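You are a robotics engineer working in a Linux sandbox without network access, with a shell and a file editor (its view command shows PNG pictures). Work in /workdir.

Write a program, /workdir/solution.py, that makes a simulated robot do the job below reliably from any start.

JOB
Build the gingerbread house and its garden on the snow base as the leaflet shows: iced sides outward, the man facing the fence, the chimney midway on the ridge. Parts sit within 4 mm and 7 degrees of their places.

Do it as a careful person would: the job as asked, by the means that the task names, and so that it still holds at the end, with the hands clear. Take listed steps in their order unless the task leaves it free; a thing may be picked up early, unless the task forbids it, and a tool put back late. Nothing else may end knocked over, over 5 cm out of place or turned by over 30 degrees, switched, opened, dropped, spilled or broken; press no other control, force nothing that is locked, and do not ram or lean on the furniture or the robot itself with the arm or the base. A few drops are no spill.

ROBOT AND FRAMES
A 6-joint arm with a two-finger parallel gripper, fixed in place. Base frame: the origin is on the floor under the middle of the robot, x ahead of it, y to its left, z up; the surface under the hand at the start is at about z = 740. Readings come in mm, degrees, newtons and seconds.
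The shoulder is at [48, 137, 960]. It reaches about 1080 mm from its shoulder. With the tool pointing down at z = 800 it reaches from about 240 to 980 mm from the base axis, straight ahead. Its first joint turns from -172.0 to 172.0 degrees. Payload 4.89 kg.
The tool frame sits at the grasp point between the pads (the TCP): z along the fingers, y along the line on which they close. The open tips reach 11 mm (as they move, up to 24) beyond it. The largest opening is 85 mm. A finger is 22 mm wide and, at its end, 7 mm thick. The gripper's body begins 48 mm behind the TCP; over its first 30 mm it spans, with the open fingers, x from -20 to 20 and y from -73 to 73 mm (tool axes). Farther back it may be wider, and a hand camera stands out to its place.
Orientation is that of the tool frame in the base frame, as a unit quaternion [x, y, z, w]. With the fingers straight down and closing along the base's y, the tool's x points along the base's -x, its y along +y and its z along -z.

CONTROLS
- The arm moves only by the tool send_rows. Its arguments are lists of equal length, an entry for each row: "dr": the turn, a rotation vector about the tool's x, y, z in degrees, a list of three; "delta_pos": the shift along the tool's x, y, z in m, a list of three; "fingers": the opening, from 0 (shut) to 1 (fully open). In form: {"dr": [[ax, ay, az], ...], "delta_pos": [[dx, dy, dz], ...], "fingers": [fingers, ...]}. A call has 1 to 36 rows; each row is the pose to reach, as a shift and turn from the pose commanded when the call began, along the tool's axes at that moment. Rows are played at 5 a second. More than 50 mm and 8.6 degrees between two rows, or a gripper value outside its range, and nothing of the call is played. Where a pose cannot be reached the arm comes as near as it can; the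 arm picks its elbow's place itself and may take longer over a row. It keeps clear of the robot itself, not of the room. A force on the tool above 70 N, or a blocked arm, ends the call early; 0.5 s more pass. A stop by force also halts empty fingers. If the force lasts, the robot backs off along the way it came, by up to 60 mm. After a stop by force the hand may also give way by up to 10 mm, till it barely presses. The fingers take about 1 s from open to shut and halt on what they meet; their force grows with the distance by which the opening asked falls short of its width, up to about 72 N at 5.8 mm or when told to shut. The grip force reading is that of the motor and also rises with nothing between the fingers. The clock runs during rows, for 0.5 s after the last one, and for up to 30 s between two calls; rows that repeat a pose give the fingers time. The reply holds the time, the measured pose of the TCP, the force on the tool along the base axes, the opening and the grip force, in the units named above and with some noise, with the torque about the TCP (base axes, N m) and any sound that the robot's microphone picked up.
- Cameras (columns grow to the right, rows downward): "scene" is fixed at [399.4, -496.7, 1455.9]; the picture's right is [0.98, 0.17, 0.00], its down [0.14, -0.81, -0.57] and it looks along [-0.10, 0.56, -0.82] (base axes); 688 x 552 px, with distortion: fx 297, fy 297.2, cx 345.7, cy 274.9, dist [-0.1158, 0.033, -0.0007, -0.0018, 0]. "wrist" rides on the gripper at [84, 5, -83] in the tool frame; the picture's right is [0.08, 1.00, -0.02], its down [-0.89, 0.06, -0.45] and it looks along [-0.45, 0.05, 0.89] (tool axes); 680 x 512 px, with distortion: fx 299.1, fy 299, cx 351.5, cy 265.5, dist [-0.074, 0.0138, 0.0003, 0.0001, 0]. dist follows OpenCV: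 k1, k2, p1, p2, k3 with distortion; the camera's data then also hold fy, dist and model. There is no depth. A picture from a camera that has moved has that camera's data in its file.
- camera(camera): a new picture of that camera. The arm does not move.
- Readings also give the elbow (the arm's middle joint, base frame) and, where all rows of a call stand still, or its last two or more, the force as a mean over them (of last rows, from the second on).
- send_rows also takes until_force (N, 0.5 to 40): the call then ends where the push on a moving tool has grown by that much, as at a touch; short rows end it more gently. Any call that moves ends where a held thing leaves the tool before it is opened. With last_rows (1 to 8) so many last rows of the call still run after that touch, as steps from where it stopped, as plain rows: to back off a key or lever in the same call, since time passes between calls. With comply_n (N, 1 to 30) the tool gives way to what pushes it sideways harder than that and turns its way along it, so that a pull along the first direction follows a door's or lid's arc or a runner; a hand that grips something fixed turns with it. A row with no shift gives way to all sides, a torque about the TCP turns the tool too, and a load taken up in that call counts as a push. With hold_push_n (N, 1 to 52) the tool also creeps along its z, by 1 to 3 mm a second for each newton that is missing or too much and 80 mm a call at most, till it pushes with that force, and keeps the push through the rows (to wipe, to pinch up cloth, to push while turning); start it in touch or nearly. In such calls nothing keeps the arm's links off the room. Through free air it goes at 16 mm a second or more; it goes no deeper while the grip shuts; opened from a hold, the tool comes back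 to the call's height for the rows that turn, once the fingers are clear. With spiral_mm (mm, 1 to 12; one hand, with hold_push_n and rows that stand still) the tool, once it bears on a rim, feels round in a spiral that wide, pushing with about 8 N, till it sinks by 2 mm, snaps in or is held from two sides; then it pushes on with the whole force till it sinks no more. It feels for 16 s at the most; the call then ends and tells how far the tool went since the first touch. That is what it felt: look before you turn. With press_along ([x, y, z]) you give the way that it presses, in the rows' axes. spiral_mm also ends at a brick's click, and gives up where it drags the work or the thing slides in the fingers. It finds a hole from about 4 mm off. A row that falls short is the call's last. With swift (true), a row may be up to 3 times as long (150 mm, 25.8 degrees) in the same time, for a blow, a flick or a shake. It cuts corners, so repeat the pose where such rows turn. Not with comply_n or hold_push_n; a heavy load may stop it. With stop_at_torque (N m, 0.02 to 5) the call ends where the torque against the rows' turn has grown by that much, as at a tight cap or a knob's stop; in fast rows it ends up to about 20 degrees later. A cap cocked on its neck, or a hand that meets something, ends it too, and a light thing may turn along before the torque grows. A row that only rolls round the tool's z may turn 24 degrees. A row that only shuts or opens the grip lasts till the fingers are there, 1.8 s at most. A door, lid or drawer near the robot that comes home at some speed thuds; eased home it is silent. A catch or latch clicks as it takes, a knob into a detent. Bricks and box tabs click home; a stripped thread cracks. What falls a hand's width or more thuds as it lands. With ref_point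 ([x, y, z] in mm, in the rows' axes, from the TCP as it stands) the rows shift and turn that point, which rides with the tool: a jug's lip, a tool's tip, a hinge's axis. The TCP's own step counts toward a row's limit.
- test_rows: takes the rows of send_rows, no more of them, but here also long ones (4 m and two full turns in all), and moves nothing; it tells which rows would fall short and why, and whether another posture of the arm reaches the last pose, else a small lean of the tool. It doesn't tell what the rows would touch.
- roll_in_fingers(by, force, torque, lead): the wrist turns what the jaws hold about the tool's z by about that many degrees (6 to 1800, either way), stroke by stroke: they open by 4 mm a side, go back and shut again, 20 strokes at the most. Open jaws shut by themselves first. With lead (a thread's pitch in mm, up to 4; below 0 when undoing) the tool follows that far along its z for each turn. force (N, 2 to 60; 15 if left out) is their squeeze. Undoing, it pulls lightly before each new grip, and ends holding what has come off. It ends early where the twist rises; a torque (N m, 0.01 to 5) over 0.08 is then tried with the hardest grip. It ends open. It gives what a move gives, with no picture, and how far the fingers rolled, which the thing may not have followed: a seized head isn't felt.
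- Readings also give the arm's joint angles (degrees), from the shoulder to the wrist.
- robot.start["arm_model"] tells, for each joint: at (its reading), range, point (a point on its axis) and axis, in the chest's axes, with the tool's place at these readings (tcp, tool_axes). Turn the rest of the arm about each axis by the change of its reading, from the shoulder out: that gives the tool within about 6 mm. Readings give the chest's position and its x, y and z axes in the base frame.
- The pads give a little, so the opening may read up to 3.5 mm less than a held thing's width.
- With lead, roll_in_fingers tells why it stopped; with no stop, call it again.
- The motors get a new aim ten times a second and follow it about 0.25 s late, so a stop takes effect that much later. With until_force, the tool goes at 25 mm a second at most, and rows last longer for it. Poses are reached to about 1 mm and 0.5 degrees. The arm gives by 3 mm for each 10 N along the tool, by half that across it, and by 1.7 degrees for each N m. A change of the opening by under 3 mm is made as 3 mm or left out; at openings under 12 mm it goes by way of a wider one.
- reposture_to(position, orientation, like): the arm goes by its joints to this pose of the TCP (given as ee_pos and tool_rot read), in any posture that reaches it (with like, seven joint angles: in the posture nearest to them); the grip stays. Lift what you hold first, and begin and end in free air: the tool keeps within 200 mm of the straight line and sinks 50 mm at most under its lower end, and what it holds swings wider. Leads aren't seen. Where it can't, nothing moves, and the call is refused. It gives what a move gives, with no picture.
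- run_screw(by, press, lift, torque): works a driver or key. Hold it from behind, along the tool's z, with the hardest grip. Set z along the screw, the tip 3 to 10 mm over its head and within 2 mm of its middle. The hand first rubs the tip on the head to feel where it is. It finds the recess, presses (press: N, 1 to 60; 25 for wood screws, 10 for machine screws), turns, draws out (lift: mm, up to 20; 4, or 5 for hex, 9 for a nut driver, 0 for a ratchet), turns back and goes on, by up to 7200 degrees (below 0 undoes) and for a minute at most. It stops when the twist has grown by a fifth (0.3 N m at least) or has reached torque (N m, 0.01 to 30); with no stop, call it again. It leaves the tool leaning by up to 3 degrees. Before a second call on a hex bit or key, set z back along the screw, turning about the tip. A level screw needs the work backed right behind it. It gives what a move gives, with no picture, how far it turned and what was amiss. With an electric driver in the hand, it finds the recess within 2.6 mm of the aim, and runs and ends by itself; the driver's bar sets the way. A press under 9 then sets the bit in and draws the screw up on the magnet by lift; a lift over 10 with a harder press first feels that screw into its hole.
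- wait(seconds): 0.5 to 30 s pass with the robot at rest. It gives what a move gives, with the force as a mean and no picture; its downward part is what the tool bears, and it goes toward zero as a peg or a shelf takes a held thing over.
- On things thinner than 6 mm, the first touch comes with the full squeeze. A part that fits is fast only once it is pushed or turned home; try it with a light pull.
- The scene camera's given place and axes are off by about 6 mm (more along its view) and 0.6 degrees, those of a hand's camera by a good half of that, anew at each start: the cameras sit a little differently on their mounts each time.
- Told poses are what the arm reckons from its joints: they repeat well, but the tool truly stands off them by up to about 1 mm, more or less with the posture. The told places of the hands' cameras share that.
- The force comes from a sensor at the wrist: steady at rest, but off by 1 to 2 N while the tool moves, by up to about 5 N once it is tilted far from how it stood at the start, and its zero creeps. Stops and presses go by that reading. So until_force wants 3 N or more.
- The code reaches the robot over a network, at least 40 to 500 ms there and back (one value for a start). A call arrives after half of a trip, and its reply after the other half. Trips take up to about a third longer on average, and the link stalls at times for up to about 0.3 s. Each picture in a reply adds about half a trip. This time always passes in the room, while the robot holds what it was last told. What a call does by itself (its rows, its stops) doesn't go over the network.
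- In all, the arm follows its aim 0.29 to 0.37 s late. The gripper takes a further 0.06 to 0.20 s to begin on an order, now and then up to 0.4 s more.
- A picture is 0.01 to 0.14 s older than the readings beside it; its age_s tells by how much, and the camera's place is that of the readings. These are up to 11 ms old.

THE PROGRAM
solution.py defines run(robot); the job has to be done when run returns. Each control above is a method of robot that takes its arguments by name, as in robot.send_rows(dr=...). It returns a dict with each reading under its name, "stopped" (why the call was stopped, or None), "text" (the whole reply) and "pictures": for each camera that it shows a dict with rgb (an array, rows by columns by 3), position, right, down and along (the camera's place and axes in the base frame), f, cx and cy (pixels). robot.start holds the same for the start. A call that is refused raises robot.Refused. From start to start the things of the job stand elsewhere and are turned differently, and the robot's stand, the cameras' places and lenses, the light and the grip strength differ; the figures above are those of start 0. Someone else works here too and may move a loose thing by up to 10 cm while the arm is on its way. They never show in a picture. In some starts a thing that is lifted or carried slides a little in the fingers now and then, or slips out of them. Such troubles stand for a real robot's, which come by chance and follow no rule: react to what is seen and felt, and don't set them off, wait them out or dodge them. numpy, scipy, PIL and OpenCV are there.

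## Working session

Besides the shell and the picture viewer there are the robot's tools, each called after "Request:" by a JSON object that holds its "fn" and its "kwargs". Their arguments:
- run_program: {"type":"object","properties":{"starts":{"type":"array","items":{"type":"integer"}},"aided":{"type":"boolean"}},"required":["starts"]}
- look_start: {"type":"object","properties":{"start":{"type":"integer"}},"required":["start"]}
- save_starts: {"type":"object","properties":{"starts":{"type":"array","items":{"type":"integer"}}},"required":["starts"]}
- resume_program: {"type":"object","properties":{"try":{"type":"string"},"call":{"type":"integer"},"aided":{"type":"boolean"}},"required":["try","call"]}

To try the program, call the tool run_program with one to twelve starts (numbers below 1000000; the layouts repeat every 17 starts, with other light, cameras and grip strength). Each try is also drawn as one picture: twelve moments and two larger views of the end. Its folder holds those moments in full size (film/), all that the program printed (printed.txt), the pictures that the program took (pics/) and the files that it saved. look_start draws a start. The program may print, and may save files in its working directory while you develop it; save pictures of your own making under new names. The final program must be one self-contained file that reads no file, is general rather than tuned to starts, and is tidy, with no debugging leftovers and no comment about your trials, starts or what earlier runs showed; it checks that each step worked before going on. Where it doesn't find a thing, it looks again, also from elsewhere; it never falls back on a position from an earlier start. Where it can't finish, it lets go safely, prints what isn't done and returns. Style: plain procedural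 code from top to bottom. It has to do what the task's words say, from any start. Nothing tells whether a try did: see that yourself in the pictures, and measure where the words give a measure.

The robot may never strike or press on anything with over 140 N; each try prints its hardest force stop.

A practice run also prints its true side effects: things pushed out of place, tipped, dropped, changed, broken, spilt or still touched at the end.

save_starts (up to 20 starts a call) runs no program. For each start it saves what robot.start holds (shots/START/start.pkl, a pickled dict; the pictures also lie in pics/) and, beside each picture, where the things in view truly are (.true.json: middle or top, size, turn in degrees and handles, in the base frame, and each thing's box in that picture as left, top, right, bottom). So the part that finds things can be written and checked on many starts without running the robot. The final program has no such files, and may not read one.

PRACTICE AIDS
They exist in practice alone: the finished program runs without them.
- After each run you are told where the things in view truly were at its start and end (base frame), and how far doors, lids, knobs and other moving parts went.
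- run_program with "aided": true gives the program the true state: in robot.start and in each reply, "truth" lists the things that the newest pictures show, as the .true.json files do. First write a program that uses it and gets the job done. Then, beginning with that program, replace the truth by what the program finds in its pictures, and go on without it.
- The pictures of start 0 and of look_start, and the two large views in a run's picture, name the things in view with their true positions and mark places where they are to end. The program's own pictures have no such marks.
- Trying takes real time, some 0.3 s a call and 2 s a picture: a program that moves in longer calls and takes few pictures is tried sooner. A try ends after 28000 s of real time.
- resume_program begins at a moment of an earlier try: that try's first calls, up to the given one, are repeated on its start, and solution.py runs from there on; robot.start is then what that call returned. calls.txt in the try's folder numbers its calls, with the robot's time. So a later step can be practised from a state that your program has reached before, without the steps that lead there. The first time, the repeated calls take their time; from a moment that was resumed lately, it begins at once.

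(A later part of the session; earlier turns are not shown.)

```bash
cd /workdir && wc dev/p[0-9]*.py
```

```text
   180    799   6338 dev/p1_motion.py
   246   1622  12427 dev/p2_shapes.py
   221   1367  11007 dev/p3_vision.py
    80    466   4315 dev/p4_finding.py
   283   1760  13968 dev/p5_things.py
   263   1374  11485 dev/p6_travel.py
   121    914   6633 dev/p7_icing.py
   250   1752  12921 dev/p8_plan.py
   631   3545  28714 dev/p9_job.py
  2275  13599 107808 total
```

```bash
cd /workdir && cat dev/p9_job.py
```

```text
# ---------------------------------------------------------------- finding things again

CLEARLY_SEEN, BARELY_SEEN = 0.25, 0.16


def carry(things, move):
    for thing in things:
        thing.pose = move @ thing.pose


def check_place(group, pictures, radius, yaws=(0,), spread=ON_TABLE, least=CLEARLY_SEEN, pivot=None):
    """Fit things anew near where they are thought to be. True if they are seen there."""
    score, move = best_fit(group, pictures, radius, yaws, spread, pivot)
    note("check", group[0].kind, score, six(inv(group[0].pose) @ move @ group[0].pose))  # DEV
    if score > least:
        carry([W.base, *W.built.values()] if group[0] is W.base else group, move)
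    return score > least


def with_contents(holder):
    """The base alone, or a rack followed by all that stands in it."""
    slots = [slot.pose for slot in group_at(holder.kind, holder.pose)[1:]]
    return [holder] + [thing for thing in surroundings() if thing.pose[2, 2] > 0.99
                       and any(norm(thing.pose[:3, 3] - slot[:3, 3]) < 6 for slot in slots)]


def rack_of(part):
    return next((rack for rack in holders() if any(thing is part for thing in with_contents(rack))), None)


def relocate(holder):
    """Find a rack or the base again, with what stands in it. True if it has been moved."""
    before, pictures = holder.pose, look_at(middle_of(holder), 350, 3)
    if not (check_place(with_contents(holder), pictures, 4, least=0.35)
            or check_place(with_contents(holder), pictures, 120, range(-40, 41, 4), least=BARELY_SEEN)):
        raise Trouble(f"the {holder.kind} is gone")
    return gap(before, holder.pose)[0] > 4


def refit(part, pictures):
    """Fit a part anew near its pose, resting level if that fits about as well. True if it is seen."""
    if part.pose[2, 2] > 0.9995:
        return check_place([part], pictures, *((4, [0], ON_TABLE, BARELY_SEEN) if rack_of(part) else (12,)))
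    score, move = best_fit([part], pictures, 12, spread=ANYHOW)
    fits = [(0.9 * score, move @ part.pose)]
    spot = apply(fits[0][1], np.multiply(SPOTS[part.kind][2], W.scale))
    W.things = without(W.things, [part])
    for rest in likely_poses(part.kind) if is_round(part.kind) else ():
        score, group = fit_at(part.kind, rest, spot[:2], pictures)
        fits.append((score, group[0].pose))
    W.things.append(part)
    score, pose = max(fits, key=lambda fit: fit[0])
    note("check", part.kind, score, six(inv(part.pose) @ pose), [fit[0] for fit in fits])  # DEV
    if score > 0.2:
        part.pose = pose
    return score > 0.2


def give_up_on(part):
    """Note that a part is no longer where it was thought to be."""
    W.things = without(W.things, [part])
    W.astray.append(part)


def strange_faces(clouds, part):
    """Frames on flat patches of depth points that have a part's colour and lie on nothing known."""
    def frame_on(patch):
        frame = shift(*patch[:, :3].mean(axis=0))
        across, _, normal = np.linalg.svd(patch[:, :3] - frame[:3, 3], full_matrices=False)[2]
        normal = normal * np.sign(normal @ (patch[:, 3:].mean(axis=0) - frame[:3, 3]))
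        frame[:3, :3] = np.c_[across, np.cross(normal, across), normal]
        return frame

    def on_face(frame, thickness):
        local = apply(inv(frame), rows[:, :3])
        return (abs(local[:, 2]) < thickness) & (norm(local) < part.radius)

    rows = []
    for picture, points, colours in clouds:
        points = apply(camera_of(picture), points[likeness(colours, part.shape[0].colour) > 0.2])
        near = (abs(points[:, 2] - W.table - 94) < 90) & (norm((points - middle_of(part))[:, :2]) < 250)
        points = points[near & (W.clutter[cells_of(points)] == 0)]
        for thing in W.things:
            points = points[distance_to(thing, points) > 3.5]
        rows.append(np.c_[points, np.tile(camera_of(picture)[:3, 3], (len(points), 1))])
    rows = np.random.default_rng(0).permutation(np.concatenate(rows))[:8000]
    for _ in range(4):
        patches = [rows[norm(rows[:, :3] - seed) < 20] for seed in rows[:200, :3]]
        frames = [frame_on(patch) for patch in patches if len(patch) > 30]
        frame = max(frames, key=lambda frame: on_face(frame, 1.5).sum(), default=None)
        if frame is None or on_face(frame, 1.5).sum() < 20:
            return
        for _ in range(3):
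            frame = frame_on(rows[on_face(frame, 2.5)])
        rows = rows[~on_face(frame, 4)]
        yield frame


def fit_on(face, kind, pictures):
    """The best fit of a biscuit whose upper face lies in a frame's xy plane: its score and its group."""
    slab = W.shapes[kind][0]
    part = new_thing(kind, face @ shift(*-slab.bounds.mean(axis=0)[:2], -slab.bounds[1, 2]) @ slab.unframe)
    facing = sorted(pictures, key=lambda picture: -unit(camera_of(picture)[:3, 3] - face[:3, 3]) @ face[:3, 2])
    score, move = best_fit([part], facing, 0.6 * part.radius, range(0, 360, 5), ANYHOW, face)
    return score, moved([part], move)


def has_room(part):
    """Whether a part could be at its pose without cutting into the table or into known things."""
    core = apply(part.pose, 0.6 * edge_points(part.shape) + 0.4 * part.middle)
    return core[:, 2].min() > W.table - 1 and all((distance_to(thing, core) < 0).mean() < 0.15 for thing in W.things)


def places_astray(part, clouds):
    """Fits of a part that has fallen or been moved, the best first."""
    pictures = [cloud[0] for cloud in clouds]
    for holder in holders():
        check_place(with_contents(holder), pictures, 12, least=0.35)
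    fits = candidates(part.kind, pictures)
    for pose, spread in ((W.origin, ON_TABLE), (part.pose, ANYHOW)):
        score, move = best_fit([new_thing(part.kind, pose)], pictures, 4, spread=spread)
        fits.append((1.1 * score, [new_thing(part.kind, move @ pose)]))
    if part.kind in (*FLAT, "roof"):
        fits += [fit_on(face, part.kind, pictures) for face in strange_faces(clouds, part)]
    note("fits", [fit[0] * (1 if has_room(fit[1][0]) else -1) for fit in fits])  # DEV
    return sorted((fit for fit in fits if has_room(fit[1][0])), key=lambda fit: -fit[0])


def plane_of(part):
    """A frame at a part's middle whose xy plane is that of its main slab."""
    return part.pose @ shift(*part.middle) @ part.shape[0].frame


def close_look(part):
    """Pictures of a part from near by, of a flat one also from before and behind."""
    if part.kind in FLAT:
        return view_faces(part.pose, middle_of(part), 220, -0.5) + look_at(middle_of(part))
    return look_at(middle_of(part), 200 + part.radius, 4)


def seek(part):
    """Look for a part that has gone astray, first round its last place and then all over the table."""
    spot = np.r_[middle_of(part)[:2], W.table + 20]
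    leans = ((0, 0, 0), (-15, -20, 60), (25, -15, 150), (25, 20, -100), (-20, 10, -20))
    clouds = clouds_from([view_of(spot, 320, *lean) for lean in leans], 55)
    radius, yaws = (0.4 * part.radius, range(0, 360, 5)) if part.kind in FLAT else (4, [0])
    note("SEEK", part.kind, six(part.pose), six(W.origin))  # DEV
    for score, (found,) in places_astray(part, clouds)[:3]:
        if score > BARELY_SEEN:
            W.things.append(found)
            if check_place([found], close_look(found), radius, yaws, ANYHOW, pivot=plane_of(found)):
                note("FOUND", found.kind, score, six(found.pose), truth_gap(found))  # DEV
                return
            W.things.pop()
    if not find_all([part.kind], [cloud[0] for cloud in clouds]):
        raise Trouble(f"the {part.kind} is lost")
    note("FOUND far", part.kind, six(W.things[-1].pose), truth_gap(W.things[-1]))  # DEV


# ---------------------------------------------------------------- taking a part

def backed_off(tool, part, opening):
    """The pose behind a grip at which the fingers are clear of the part."""
    for back in range(30, 111, 10):
        pose = tool @ shift(z=-back)
        if clearance(pose, opening, [part]) > 14:
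            break
    return pose


def roomiest_opening(tool, width):
    """The opening that keeps the fingers farthest both from the part and from its neighbours."""
    openings = np.minimum(width + np.array([SLACK, 12, 18]), OPEN)
    return max(openings, key=lambda opening: clearance(tool, opening, W.things) + opening / 100)


# For each kind of grip: the number of tries; by how much to close under the part's width at the first
# try, how much more at each further one and at most; the forces that will do at the tries 1, 3, 7 and 14.
SQUEEZES = {"faces": (36, 0.5, 0.1, 0.9, (3.5, 3.5, 3.2, 2.0)),
            "edges": (30, -0.6, 0.18, 4.6, (3.0, 3.0, 2.4, 2.4)),
            "roof": (20, 0.7, 0.2, 4.6, (2.8, 2.5, 2.2, 2.0)),
            "chimney": (20, -1.5, 0.3, 4.6, (2.8, 2.8, 2.4, 2.0)),
            "gumdrop": (15, 0.55, 0.15, 2.7, (0.9, 0.9, 0.5, 0.5)),
            "pop": (16, 0.8, 0.17, 3.3, (1.1, 0.75, 0.45, 0.45))}
NARROWEST = 5.32


def close_on(kind, width):
    """Close the fingers, by tries and only as hard as needed. True if they hold the part.

    The jaws miss the opening asked by up to a millimetre, and two too many crush a biscuit.
    """
    tries, first, more, most, forces = SQUEEZES.get(kind.split()[-1], SQUEEZES["faces" if width < 10 else "edges"])
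    grasp, play = W.aim, W.opening - 12 if width < 10 else 1.5
    for count in range(tries):
        short = min(first + count * more, most)
        W.opening = min(OPEN, max(12, width + 3, width - short + 3.5) + count * 0.618 % 1 * play)
        follow([grasp @ shift(z=-1)] * 2)
        W.opening = max(width - short, NARROWEST - 0.02 * max(0, count - 20))
        follow([grasp] * 4)
        note("closing", short, W.width, W.squeeze)  # DEV
        if W.squeeze >= np.interp(count, (0, 2, 6, 13), forces):
            return width - 6 < W.width < width + 4
    return False


def pick(plan):
    """Look at a part from two sides, grip it as planned and lift it."""
    part, rack = plan.part, rack_of(plan.part)
    stance = min(twins(part.kind, part.pose), key=lambda twin: gap(twin, plan.start)[1])
    opening = roomiest_opening(plan.start @ plan.grip, plan.width)
    ready = backed_off(plan.start @ plan.grip, part, opening)
    pictures = pictures_from([second_view(ready, part)], opening)
    set_fingers(opening)
    travel(ready)
    pictures.append(take_picture())
    if rack and not check_place(with_contents(rack), pictures, 12):
        if relocate(rack):
            raise Trouble(f"the {rack.kind} has been moved")
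        set_fingers(opening)
        travel(ready)
    if not refit(part, pictures):
        give_up_on(part)
        raise Trouble(f"the {part.kind} is not where it was")
    note("before", truth_gap(part))  # DEV
    grasps = [twin @ inv(stance) @ plan.start @ plan.grip for twin in twins(part.kind, part.pose)]
    grasp = min(grasps, key=lambda pose: gap(pose, ready)[1])
    if max(gap(grasp, plan.start @ plan.grip)) > 8:
        raise Trouble(f"the {part.kind} lies otherwise than it seemed")
    ready, W.origin = backed_off(grasp, part, opening), part.pose
    if glide(ready @ shift(z=8)) and glide(grasp, until_force=6) and close_on(part.kind, plan.width):
        W.held, W.grip, W.held_width = part, plan.grip @ inv(grasp) @ W.tool, plan.width
        note("gripped", plan.width, W.width, W.squeeze, six(inv(grasp) @ W.tool))  # DEV
        way = way_out(part.kind, part.pose)
        if glide(shift(*18 * way) @ grasp, until_force=15) and glide(shift(*32 * way) @ grasp):
            return
        raise Trouble(f"the {part.kind} did not come up")
    note("blocked", W.force, W.width, six(inv(grasp) @ W.tool))  # DEV
    set_fingers(opening)
    glide(ready)
    raise Trouble(f"the fingers did not get hold of the {part.kind}")


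def still_held():
    """Whether the fingers feel the part. A light hold takes several readings; a sweet may be seen instead."""
    if W.squeeze > 0.4 or np.mean([W.robot.wait(seconds=0.5)["finger_force"] for _ in range(6)]) > 0.17:
        return True
    ball = new_thing(W.held.kind, W.tool @ inv(W.grip), W.held.shape[:1])
    spread = (1.5, 0.5, 1.5, 0.1, 0.1, 0.1)
    return is_round(ball.kind) and refine([ball], [take_picture()], spread, (), W.tool, 8)[1] > 0.55


def check_grip(picture):
    """Correct the grip by the look of the held part; a biscuit that is seen edge on tells too little."""
    if not still_held():
        raise Trouble(f"the {W.held.kind} slipped out")
    note("in hand", W.width, W.squeeze, truth_gap(W.held))  # DEV
    if W.held_width > 10:
        part = new_thing(W.held.kind, W.tool @ np.diag([1, min(1, W.width / W.held_width), 1, 1]) @ inv(W.grip))
        downward = W.tool[:3, :3] @ (-W.tool[2, :3] * (1, 0, 1))
        pads, sway = W.tool @ shift(z=tip_reach(W.width) - 7), 0.3 if part.kind in ("roof", "chimney") else 3
        turns = [nudged(pads, (0, 0, 0, 0, angle, 0)) for angle in (range(-45, 46, 3) if part.kind in FLAT else [0])]
        slide = search([part], [picture], turns, np.arange(0, 16)[:, None] * downward, surroundings())[0][1]
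        fits = []
        for start, trust in ((np.eye(4), 1.0), (slide, 0.9)):
            move, share = refine(moved([part], start), [picture], (0.7, 0.3, 0.7, sway, 1.5, sway),
                                 surroundings(), start @ pads, 8)
            fits.append((trust * share, move @ start))
        share, move = max(fits, key=lambda fit: fit[0])
        if share > CLEARLY_SEEN:
            carry([W.held], move)
            W.grip = inv(W.held.pose) @ W.tool
        note("regrip", share, six(inv(pads) @ move @ pads), truth_gap(W.held))  # DEV


# ---------------------------------------------------------------- setting a part in

HOVER = 24.0
PROBES = ((0, 0), (2.4, 0), (-2.4, 0), (4.8, 0), (-4.8, 0), (1.2, 2.2), (1.2, -2.2), (-1.2, 2.2), (-1.2, -2.2))


def engagement(kind, holder):
    """How far a part goes from its first touch till it is home."""
    return ({"roof": 14, "upper tree": 55}.get(kind, 11.5) if holder is W.base else 10) * W.scale


def last_slide(kind):
    """How much of its way a part may slide by itself, where the fingertips can't follow."""
    return 4.0 if "gumdrop" in kind else 7.0 if kind == "upper tree" else 0.0


def over(place, height):
    """The tool's pose that holds the part so far short of a place."""
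    return shift(*height * way_out(W.held.kind, place)) @ place @ W.grip


def height_over(place):
    return (W.tool @ inv(W.grip) - place)[:3, 3] @ way_out(W.held.kind, place)


def touch_down(place, force=4.0):
    """Lower the held part toward a place till it meets something. Returns how far short it is."""
    glide(over(place, -1 if is_round(W.held.kind) else -4), 1.5, until_force=force)
    if not still_held():
        raise Trouble(f"the {W.held.kind} slipped out")
    note("left", six(inv(place) @ W.tool @ inv(W.grip)), W.force)  # DEV
    return height_over(place)


def feel_slide(place, depth):
    """Stand a biscuit beside its slot, which levels it and tells how far it has slid in the fingers."""
    rim = shift(z=depth) @ place
    beside = max((rim @ shift(y=side) for side in (-6, 6)), key=lambda pose: room_at(over(pose, 10)))
    height = max(5, height_over(rim))
    glide(over(beside, height))
    slide = touch_down(beside) + 1
    note("SLID", slide)  # DEV
    glide(over(beside, height))
    if abs(slide) > 2.5:
        W.grip = inv(place) @ over(place, slide)


def push_in(place, depth):
    """Lower a biscuit into its slot by touch, trying spots round it if need be. True if it went in."""
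    on_tree = depth > 30
    for probe in sorted(PROBES[:1] + PROBES, key=norm):
        spot = place @ shift(*np.multiply(probe, 0.55))
        glide(over(spot, depth + HOVER))
        if touch_down(spot, float(np.clip(2 * W.squeeze, 5, 9))) < (21 * W.scale if on_tree else 3):
            return True
        glide(over(spot, depth + HOVER))
        if not on_tree:
            feel_slide(place, depth)
    return False


def ease_past(place, depth, limit):
    """Lower a part past the rim by millimetres, as long as it bears less than the limit. True if it passed."""
    free = None
    for height in np.arange(depth + 4, depth - 4.5, -1):
        glide(over(place, height))
        take_reading(W.robot.wait(seconds=0.5))
        free = W.force if free is None else free
        note("ease", height, W.force - free)  # DEV
        if (W.force - free) @ place[:3, 2] > limit:
            glide(over(place, depth + 4))
            note("PROBE missed")  # DEV
            return False
    return True


def ease_in(place, depth):
    """Set in a sweet or a roof, which a stop by force would push askew. True if it went in.

    Spots round the place are tried in turn, first across the closing line, as the grip is least sure that way.
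    """
    across = turn(z=atand(W.grip[1, 1], W.grip[0, 1]) - 90)
    limit = np.clip(1.5 * W.squeeze, 0.9, 1.5) if is_round(W.held.kind) else 2.5
    if not glide(over(place, depth + 4), 2, until_force=3.5):
        return False
    for probe in PROBES:
        spot = place @ shift(*apply(across, (*probe, 0)))
        if ease_past(spot, depth, limit):
            return touch_down(spot, 3.5) < 5 + 3 * is_round(W.held.kind)
    return False


def let_go():
    """Open the fingers and draw them back from the held part."""
    part, W.held = W.held, None
    part.pose = W.tool @ inv(W.grip)
    set_fingers(roomiest_opening(W.aim, W.held_width))
    glide(backed_off(W.aim, part, W.opening))


def set_in(holder, place):
    """Carry the held part to a place on the base or in a rack, set it in and let go of it."""
    kind, on_holder = W.held.kind, inv(holder.pose) @ place
    depth = engagement(kind, holder)
    for _ in range(3):
        asides = [over(holder.pose @ on_holder @ shift(x, y), depth + HOVER + 6)
                  for x, y in ((0, 0), (4, 0), (-4, 0), (0, 4), (0, -4))]
        travel(max(asides, key=lambda pose: min(4, room_at(pose))))
        hover, picture = W.aim, take_picture()
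        check_grip(picture)
        if not check_place(with_contents(holder), [picture], 4, spread=(2, 2, 0.2, 0, 0, 0.5)):
            if relocate(holder):
                continue
            travel(hover)
        place = holder.pose @ on_holder
        glide(over(place, depth + HOVER))
        if touch_down(place) < 8 if kind == "chimney" else (push_in if kind in FLAT else ease_in)(place, depth):
            return let_go()
        glide(over(place, depth + HOVER))
    raise Trouble(f"the {kind} did not go into its place")


def set_down(holder, pose):
    """Leave the held part in a rack or, with no holder, on the table."""
    if holder:
        return set_in(holder, pose)
    part = W.held
    travel(over(pose, HOVER))
    check_grip(take_picture())
    glide(over(pose, HOVER))
    touch_down(pose, 3.5)
    W.grip = inv(pose) @ W.tool
    let_go()
    if part.kind in FLAT and 0.3 < abs(pose[2, 1]) < 0.9:
        give_up_on(part)


def is_home(part, on_base, pictures, least):
    """Whether the pictures show a part in its place, and show it no better when it is pushed askew."""
    place = min(twins(part.kind, W.base.pose @ on_base), key=lambda twin: gap(twin, part.pose)[1])
    believed, part.pose = part.pose, place
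    plane = plane_of(part)
    score, move = best_fit([part], pictures, 2, spread=(1.5,) * 6)
    score, move = max((1.3 * score, move), best_fit([part], pictures, 16, range(-30, 31, 5), ANYHOW, plane),
                      key=lambda fit: fit[0])
    distance, angle = gap(move @ plane, plane)
    note("placed", part.kind, score, distance, angle, truth_gap(part))  # DEV
    home = (score > least and distance < {"pop": 8, "chimney": 3.5}.get(part.kind, 4.2)
            and (angle < 6 or is_round(part.kind)))
    part.pose = place if home else move @ place if score > CLEARLY_SEEN else believed
    return home


def inspect(steps, pictures):
    """Check the parts of these steps in their places, with a closer look in doubt. Those amiss count as astray."""
    check_place([W.base], pictures, 4, spread=(2, 2, 0.2, 0, 0, 0.5))
    for step in steps:
        part, on_base = W.built[step], W.steps[step][1]
        if not is_home(part, on_base, pictures, 0.36):
            closer = close_look(part)
            check_place([W.base], closer, 12)
            if not is_home(part, on_base, closer, CLEARLY_SEEN):
                note("TROUBLE not seen home")  # DEV
                give_up_on(W.built.pop(step))


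# ---------------------------------------------------------------- the job

def leads_on(part, pose, goal):
    """Whether a part that was left at a pose could be taken from there to its goal."""
    now, part.pose = part.pose, pose
    plan = plan_move([part], [goal])
    part.pose = now
    return plan is not None


def park(part, goal):
    """Move a part to where it can be gripped better, at best for its goal. False if it can't be gripped."""
    for choosy, (holder, places) in product((True, False), list(parking_places(part))):
        plan = None if holder and rack_of(part) else plan_move([part], places)
        while plan and choosy and not leads_on(part, plan.end, goal):
            places = sorted(places, key=lambda place: min(sum(gap(twin, plan.end)) for twin in twins(part.kind, place)))[1:]
            plan = places and plan_move([part], places)
        if plan:
            note("== PARK", part.kind, holder and holder.kind, plan.cost, plan.width, plan.end[2, :3], arm_coords(plan.start @ plan.grip)[3:], arm_coords(plan.end @ plan.grip)[3:])  # DEV
            pick(plan)
            set_down(holder, plan.end)
            return True
    return False


def drag(part):
    """Slide a part that can't be gripped into the open, with the fingertips pressed on it. False if it is stuck."""
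    plan = None if rack_of(part) else plan_drag(part)
    if plan:
        tool, move = plan
        note("DRAG", part.kind, arm_coords(tool)[3:], *move[:2, 3])  # DEV
        set_fingers(0)
        travel(tool @ shift(z=-50))
        glide(tool @ shift(z=8), 3, until_force=3.5)
        follow(line(W.aim, move @ W.aim, 6), hold_push_n=4, press_along=(-W.aim[2, :3]).tolist())
        glide(W.aim @ shift(z=-50))
        carry([part], move)
        give_up_on(part)
    return plan is not None


def clear_the_way():
    """Move aside a loose part that the steps before its own would box in. True if there is none."""
    for index, (kind, on_base) in enumerate(W.steps):
        earlier = [new_thing(other, W.base.pose @ place) for other, place in W.steps[:index]]
        for part in W.things:
            if part.kind == kind and distance_to(W.base, [middle_of(part)])[0] < 90 and not rack_of(part):
                things, choices = without(W.things, [part]) + earlier, stances(kind, [part.pose])
                if all(best_stance(kind, choices, grip, width, things, 10 - firmness)[0] is None
                       for firmness, grip, width in grips_for(kind, W.scale)) and park(part, W.base.pose @ on_base):
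                    return False
    return True


def spare_parts(kind):
    """The parts of a kind that are still to be built in, with their icing looked at if in doubt."""
    spares = [thing for thing in without(W.things, W.built.values()) if thing.kind == kind]
    for part in spares:
        if part.doubtful:
            pictures = view_faces(part.pose, middle_of(part), 200)
            check_place([part], pictures, 4, spread=ON_TABLE if rack_of(part) else ANYHOW)
            face_the_icing(part, pictures)
            if kind == "side wall":
                face_upward(part, pictures)
    return spares


def do_step(step):
    """Bring a part to its place, or to where it can be gripped or seen better. True once it is in."""
    kind, on_base = W.steps[step]
    spares = spare_parts(kind)
    if not spares and not find_all([kind], []):
        raise Trouble(f"no {kind} is to be seen")
    for part in spares:
        if gap(part.pose, W.base.pose @ on_base)[0] < 3.5 and not part.doubtful and any(
                gap(twin, W.base.pose @ on_base)[1] < 6 + 4 * is_round(kind) for twin in twins(kind, part.pose)):
            W.built[step] = part
            return True
    known = [part for part in spares if not part.doubtful or abs(part.pose[2, 1]) < 0.15]
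    goal = W.base.pose @ on_base @ shift(z=last_slide(kind))
    plan = known and plan_move(known, [goal])
    if not plan:
        if spares and not any(park(part, goal) for part in spares) and not any(map(drag, spares)):
            give_up_on(spares[0])
            raise Trouble(f"there is no way to grip the {kind}")
        return False
    note("==", kind, plan.cost, apply(plan.grip, [0, 0, 24.5]) / W.scale, arm_coords(plan.start @ plan.grip)[3:], arm_coords(plan.end @ plan.grip)[3:], plan.width)  # DEV
    as_held = inv(W.base.pose) @ plan.end @ shift(z=-last_slide(kind))
    pick(plan)
    set_in(W.base, W.base.pose @ as_held)
    W.built[step] = plan.part
    pictures = [take_picture()]
    if kind in FLAT:
        pictures += view_faces(plan.part.pose, middle_of(plan.part), 220, 0.3)
    else:
        pictures += pictures_from([second_view(W.aim, plan.part)], W.opening)
    inspect([step], pictures)
    return step in W.built


def free_the_hand():
    """After a trouble, put down what is still held, or note that it has slipped out."""
    part = W.held
    if part and still_held():
        for holder, places in parking_places(part):
            pose, _ = best_stance(part.kind, stances(part.kind, places), W.grip, W.held_width, surroundings())
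            if pose is not None:
                return set_down(holder, pose)
        raise Trouble(f"there is no place to leave the {part.kind}")
    if part:
        part.pose, W.held = W.tool @ inv(W.grip), None
        give_up_on(part)


def persist(work, *details):
    """Work at something till it is done, through troubles. False if it does not come off."""
    for _ in range(10):
        try:
            free_the_hand()
            while W.astray:
                seek(W.astray[0])
                del W.astray[0]
            if work(*details):
                return True
        except (Trouble, W.robot.Refused) as trouble:
            print(f"Trying again, as {trouble}.")
            note("TROUBLE", trouble)  # DEV
    return False


def survey():
    """Find the base, the racks and the loose parts, and see which way round the icing lies."""
    find_all(["wall rack", "figure rack", "roof", "roof", "chimney", "pop", "pop",
              "red gumdrop", "yellow gumdrop", "purple gumdrop"], find_base())
    W.spots = [thing.pose[:2, 3] for thing in W.things if thing.kind != "leaflet"]
    W.origin, W.steps = W.base.pose, leaflet_steps()
    note("found", W.scale, six(W.base.pose), six(W.mount_error), len(W.spots))  # DEV
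    for rack in without(holders(), [W.base]):
        study_rack(rack)
    return len(holders()) == 3


def final_look():
    """Check once more the parts that stand free; the others are held by these or by the roof."""
    steps = [step for step, part in W.built.items() if part.kind in ("chimney", "upper tree", "man", "fence")
             or is_round(part.kind)]
    inspect(steps, look_at(apply(W.base.pose, (0, 0, 40)), 300, 4))
    return True


def build():
    """Take the leaflet's steps in their order, and mend what the look at the end finds amiss."""
    for _ in range(3):
        for step in range(len(W.steps)):
            if step not in W.built and not persist(do_step, step):
                return
        if persist(final_look) and not W.astray:
            return


def withdraw():
    """Let go of what is still held, on whatever lies below it, and lift the hand clear."""
    try:
        free_the_hand()
    except Trouble:
        if W.held:
            glide(shift(z=W.table - W.aim[2, 3]) @ W.aim, 4, until_force=4)
            let_go()
    pictures_from([(*arm_coords(W.aim)[:2], W.table + 330, 0, 0, 0)])


def run(robot):
    W.robot, W.opening, W.held, W.astray, W.built = robot, OPEN, None, [], {}
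    W.table, W.scale, W.mount_error, W.white = 740.0, 1.0, np.eye(4), np.array([215.0, 208.0, 195.0])
    W.things, W.clouds, W.track, W.clutter, W.steps = [], [], [], np.zeros(GRID.shape[:2]), leaflet_steps()
    take_reading(robot.start)
    track_aim(W.tool)
    W.mount = inv(W.tool) @ take_picture().told
    if persist(survey):
        persist(clear_the_way)
        build()
    try:
        withdraw()
    except (Trouble, robot.Refused) as trouble:
        print(f"The hand is not clear, as {trouble}.")
    undone = [kind for step, (kind, _) in enumerate(W.steps) if step not in W.built]
    print("Not in place: " + ", ".join(undone) if undone else "The house and its garden are built.")
    note("end")  # DEV
```

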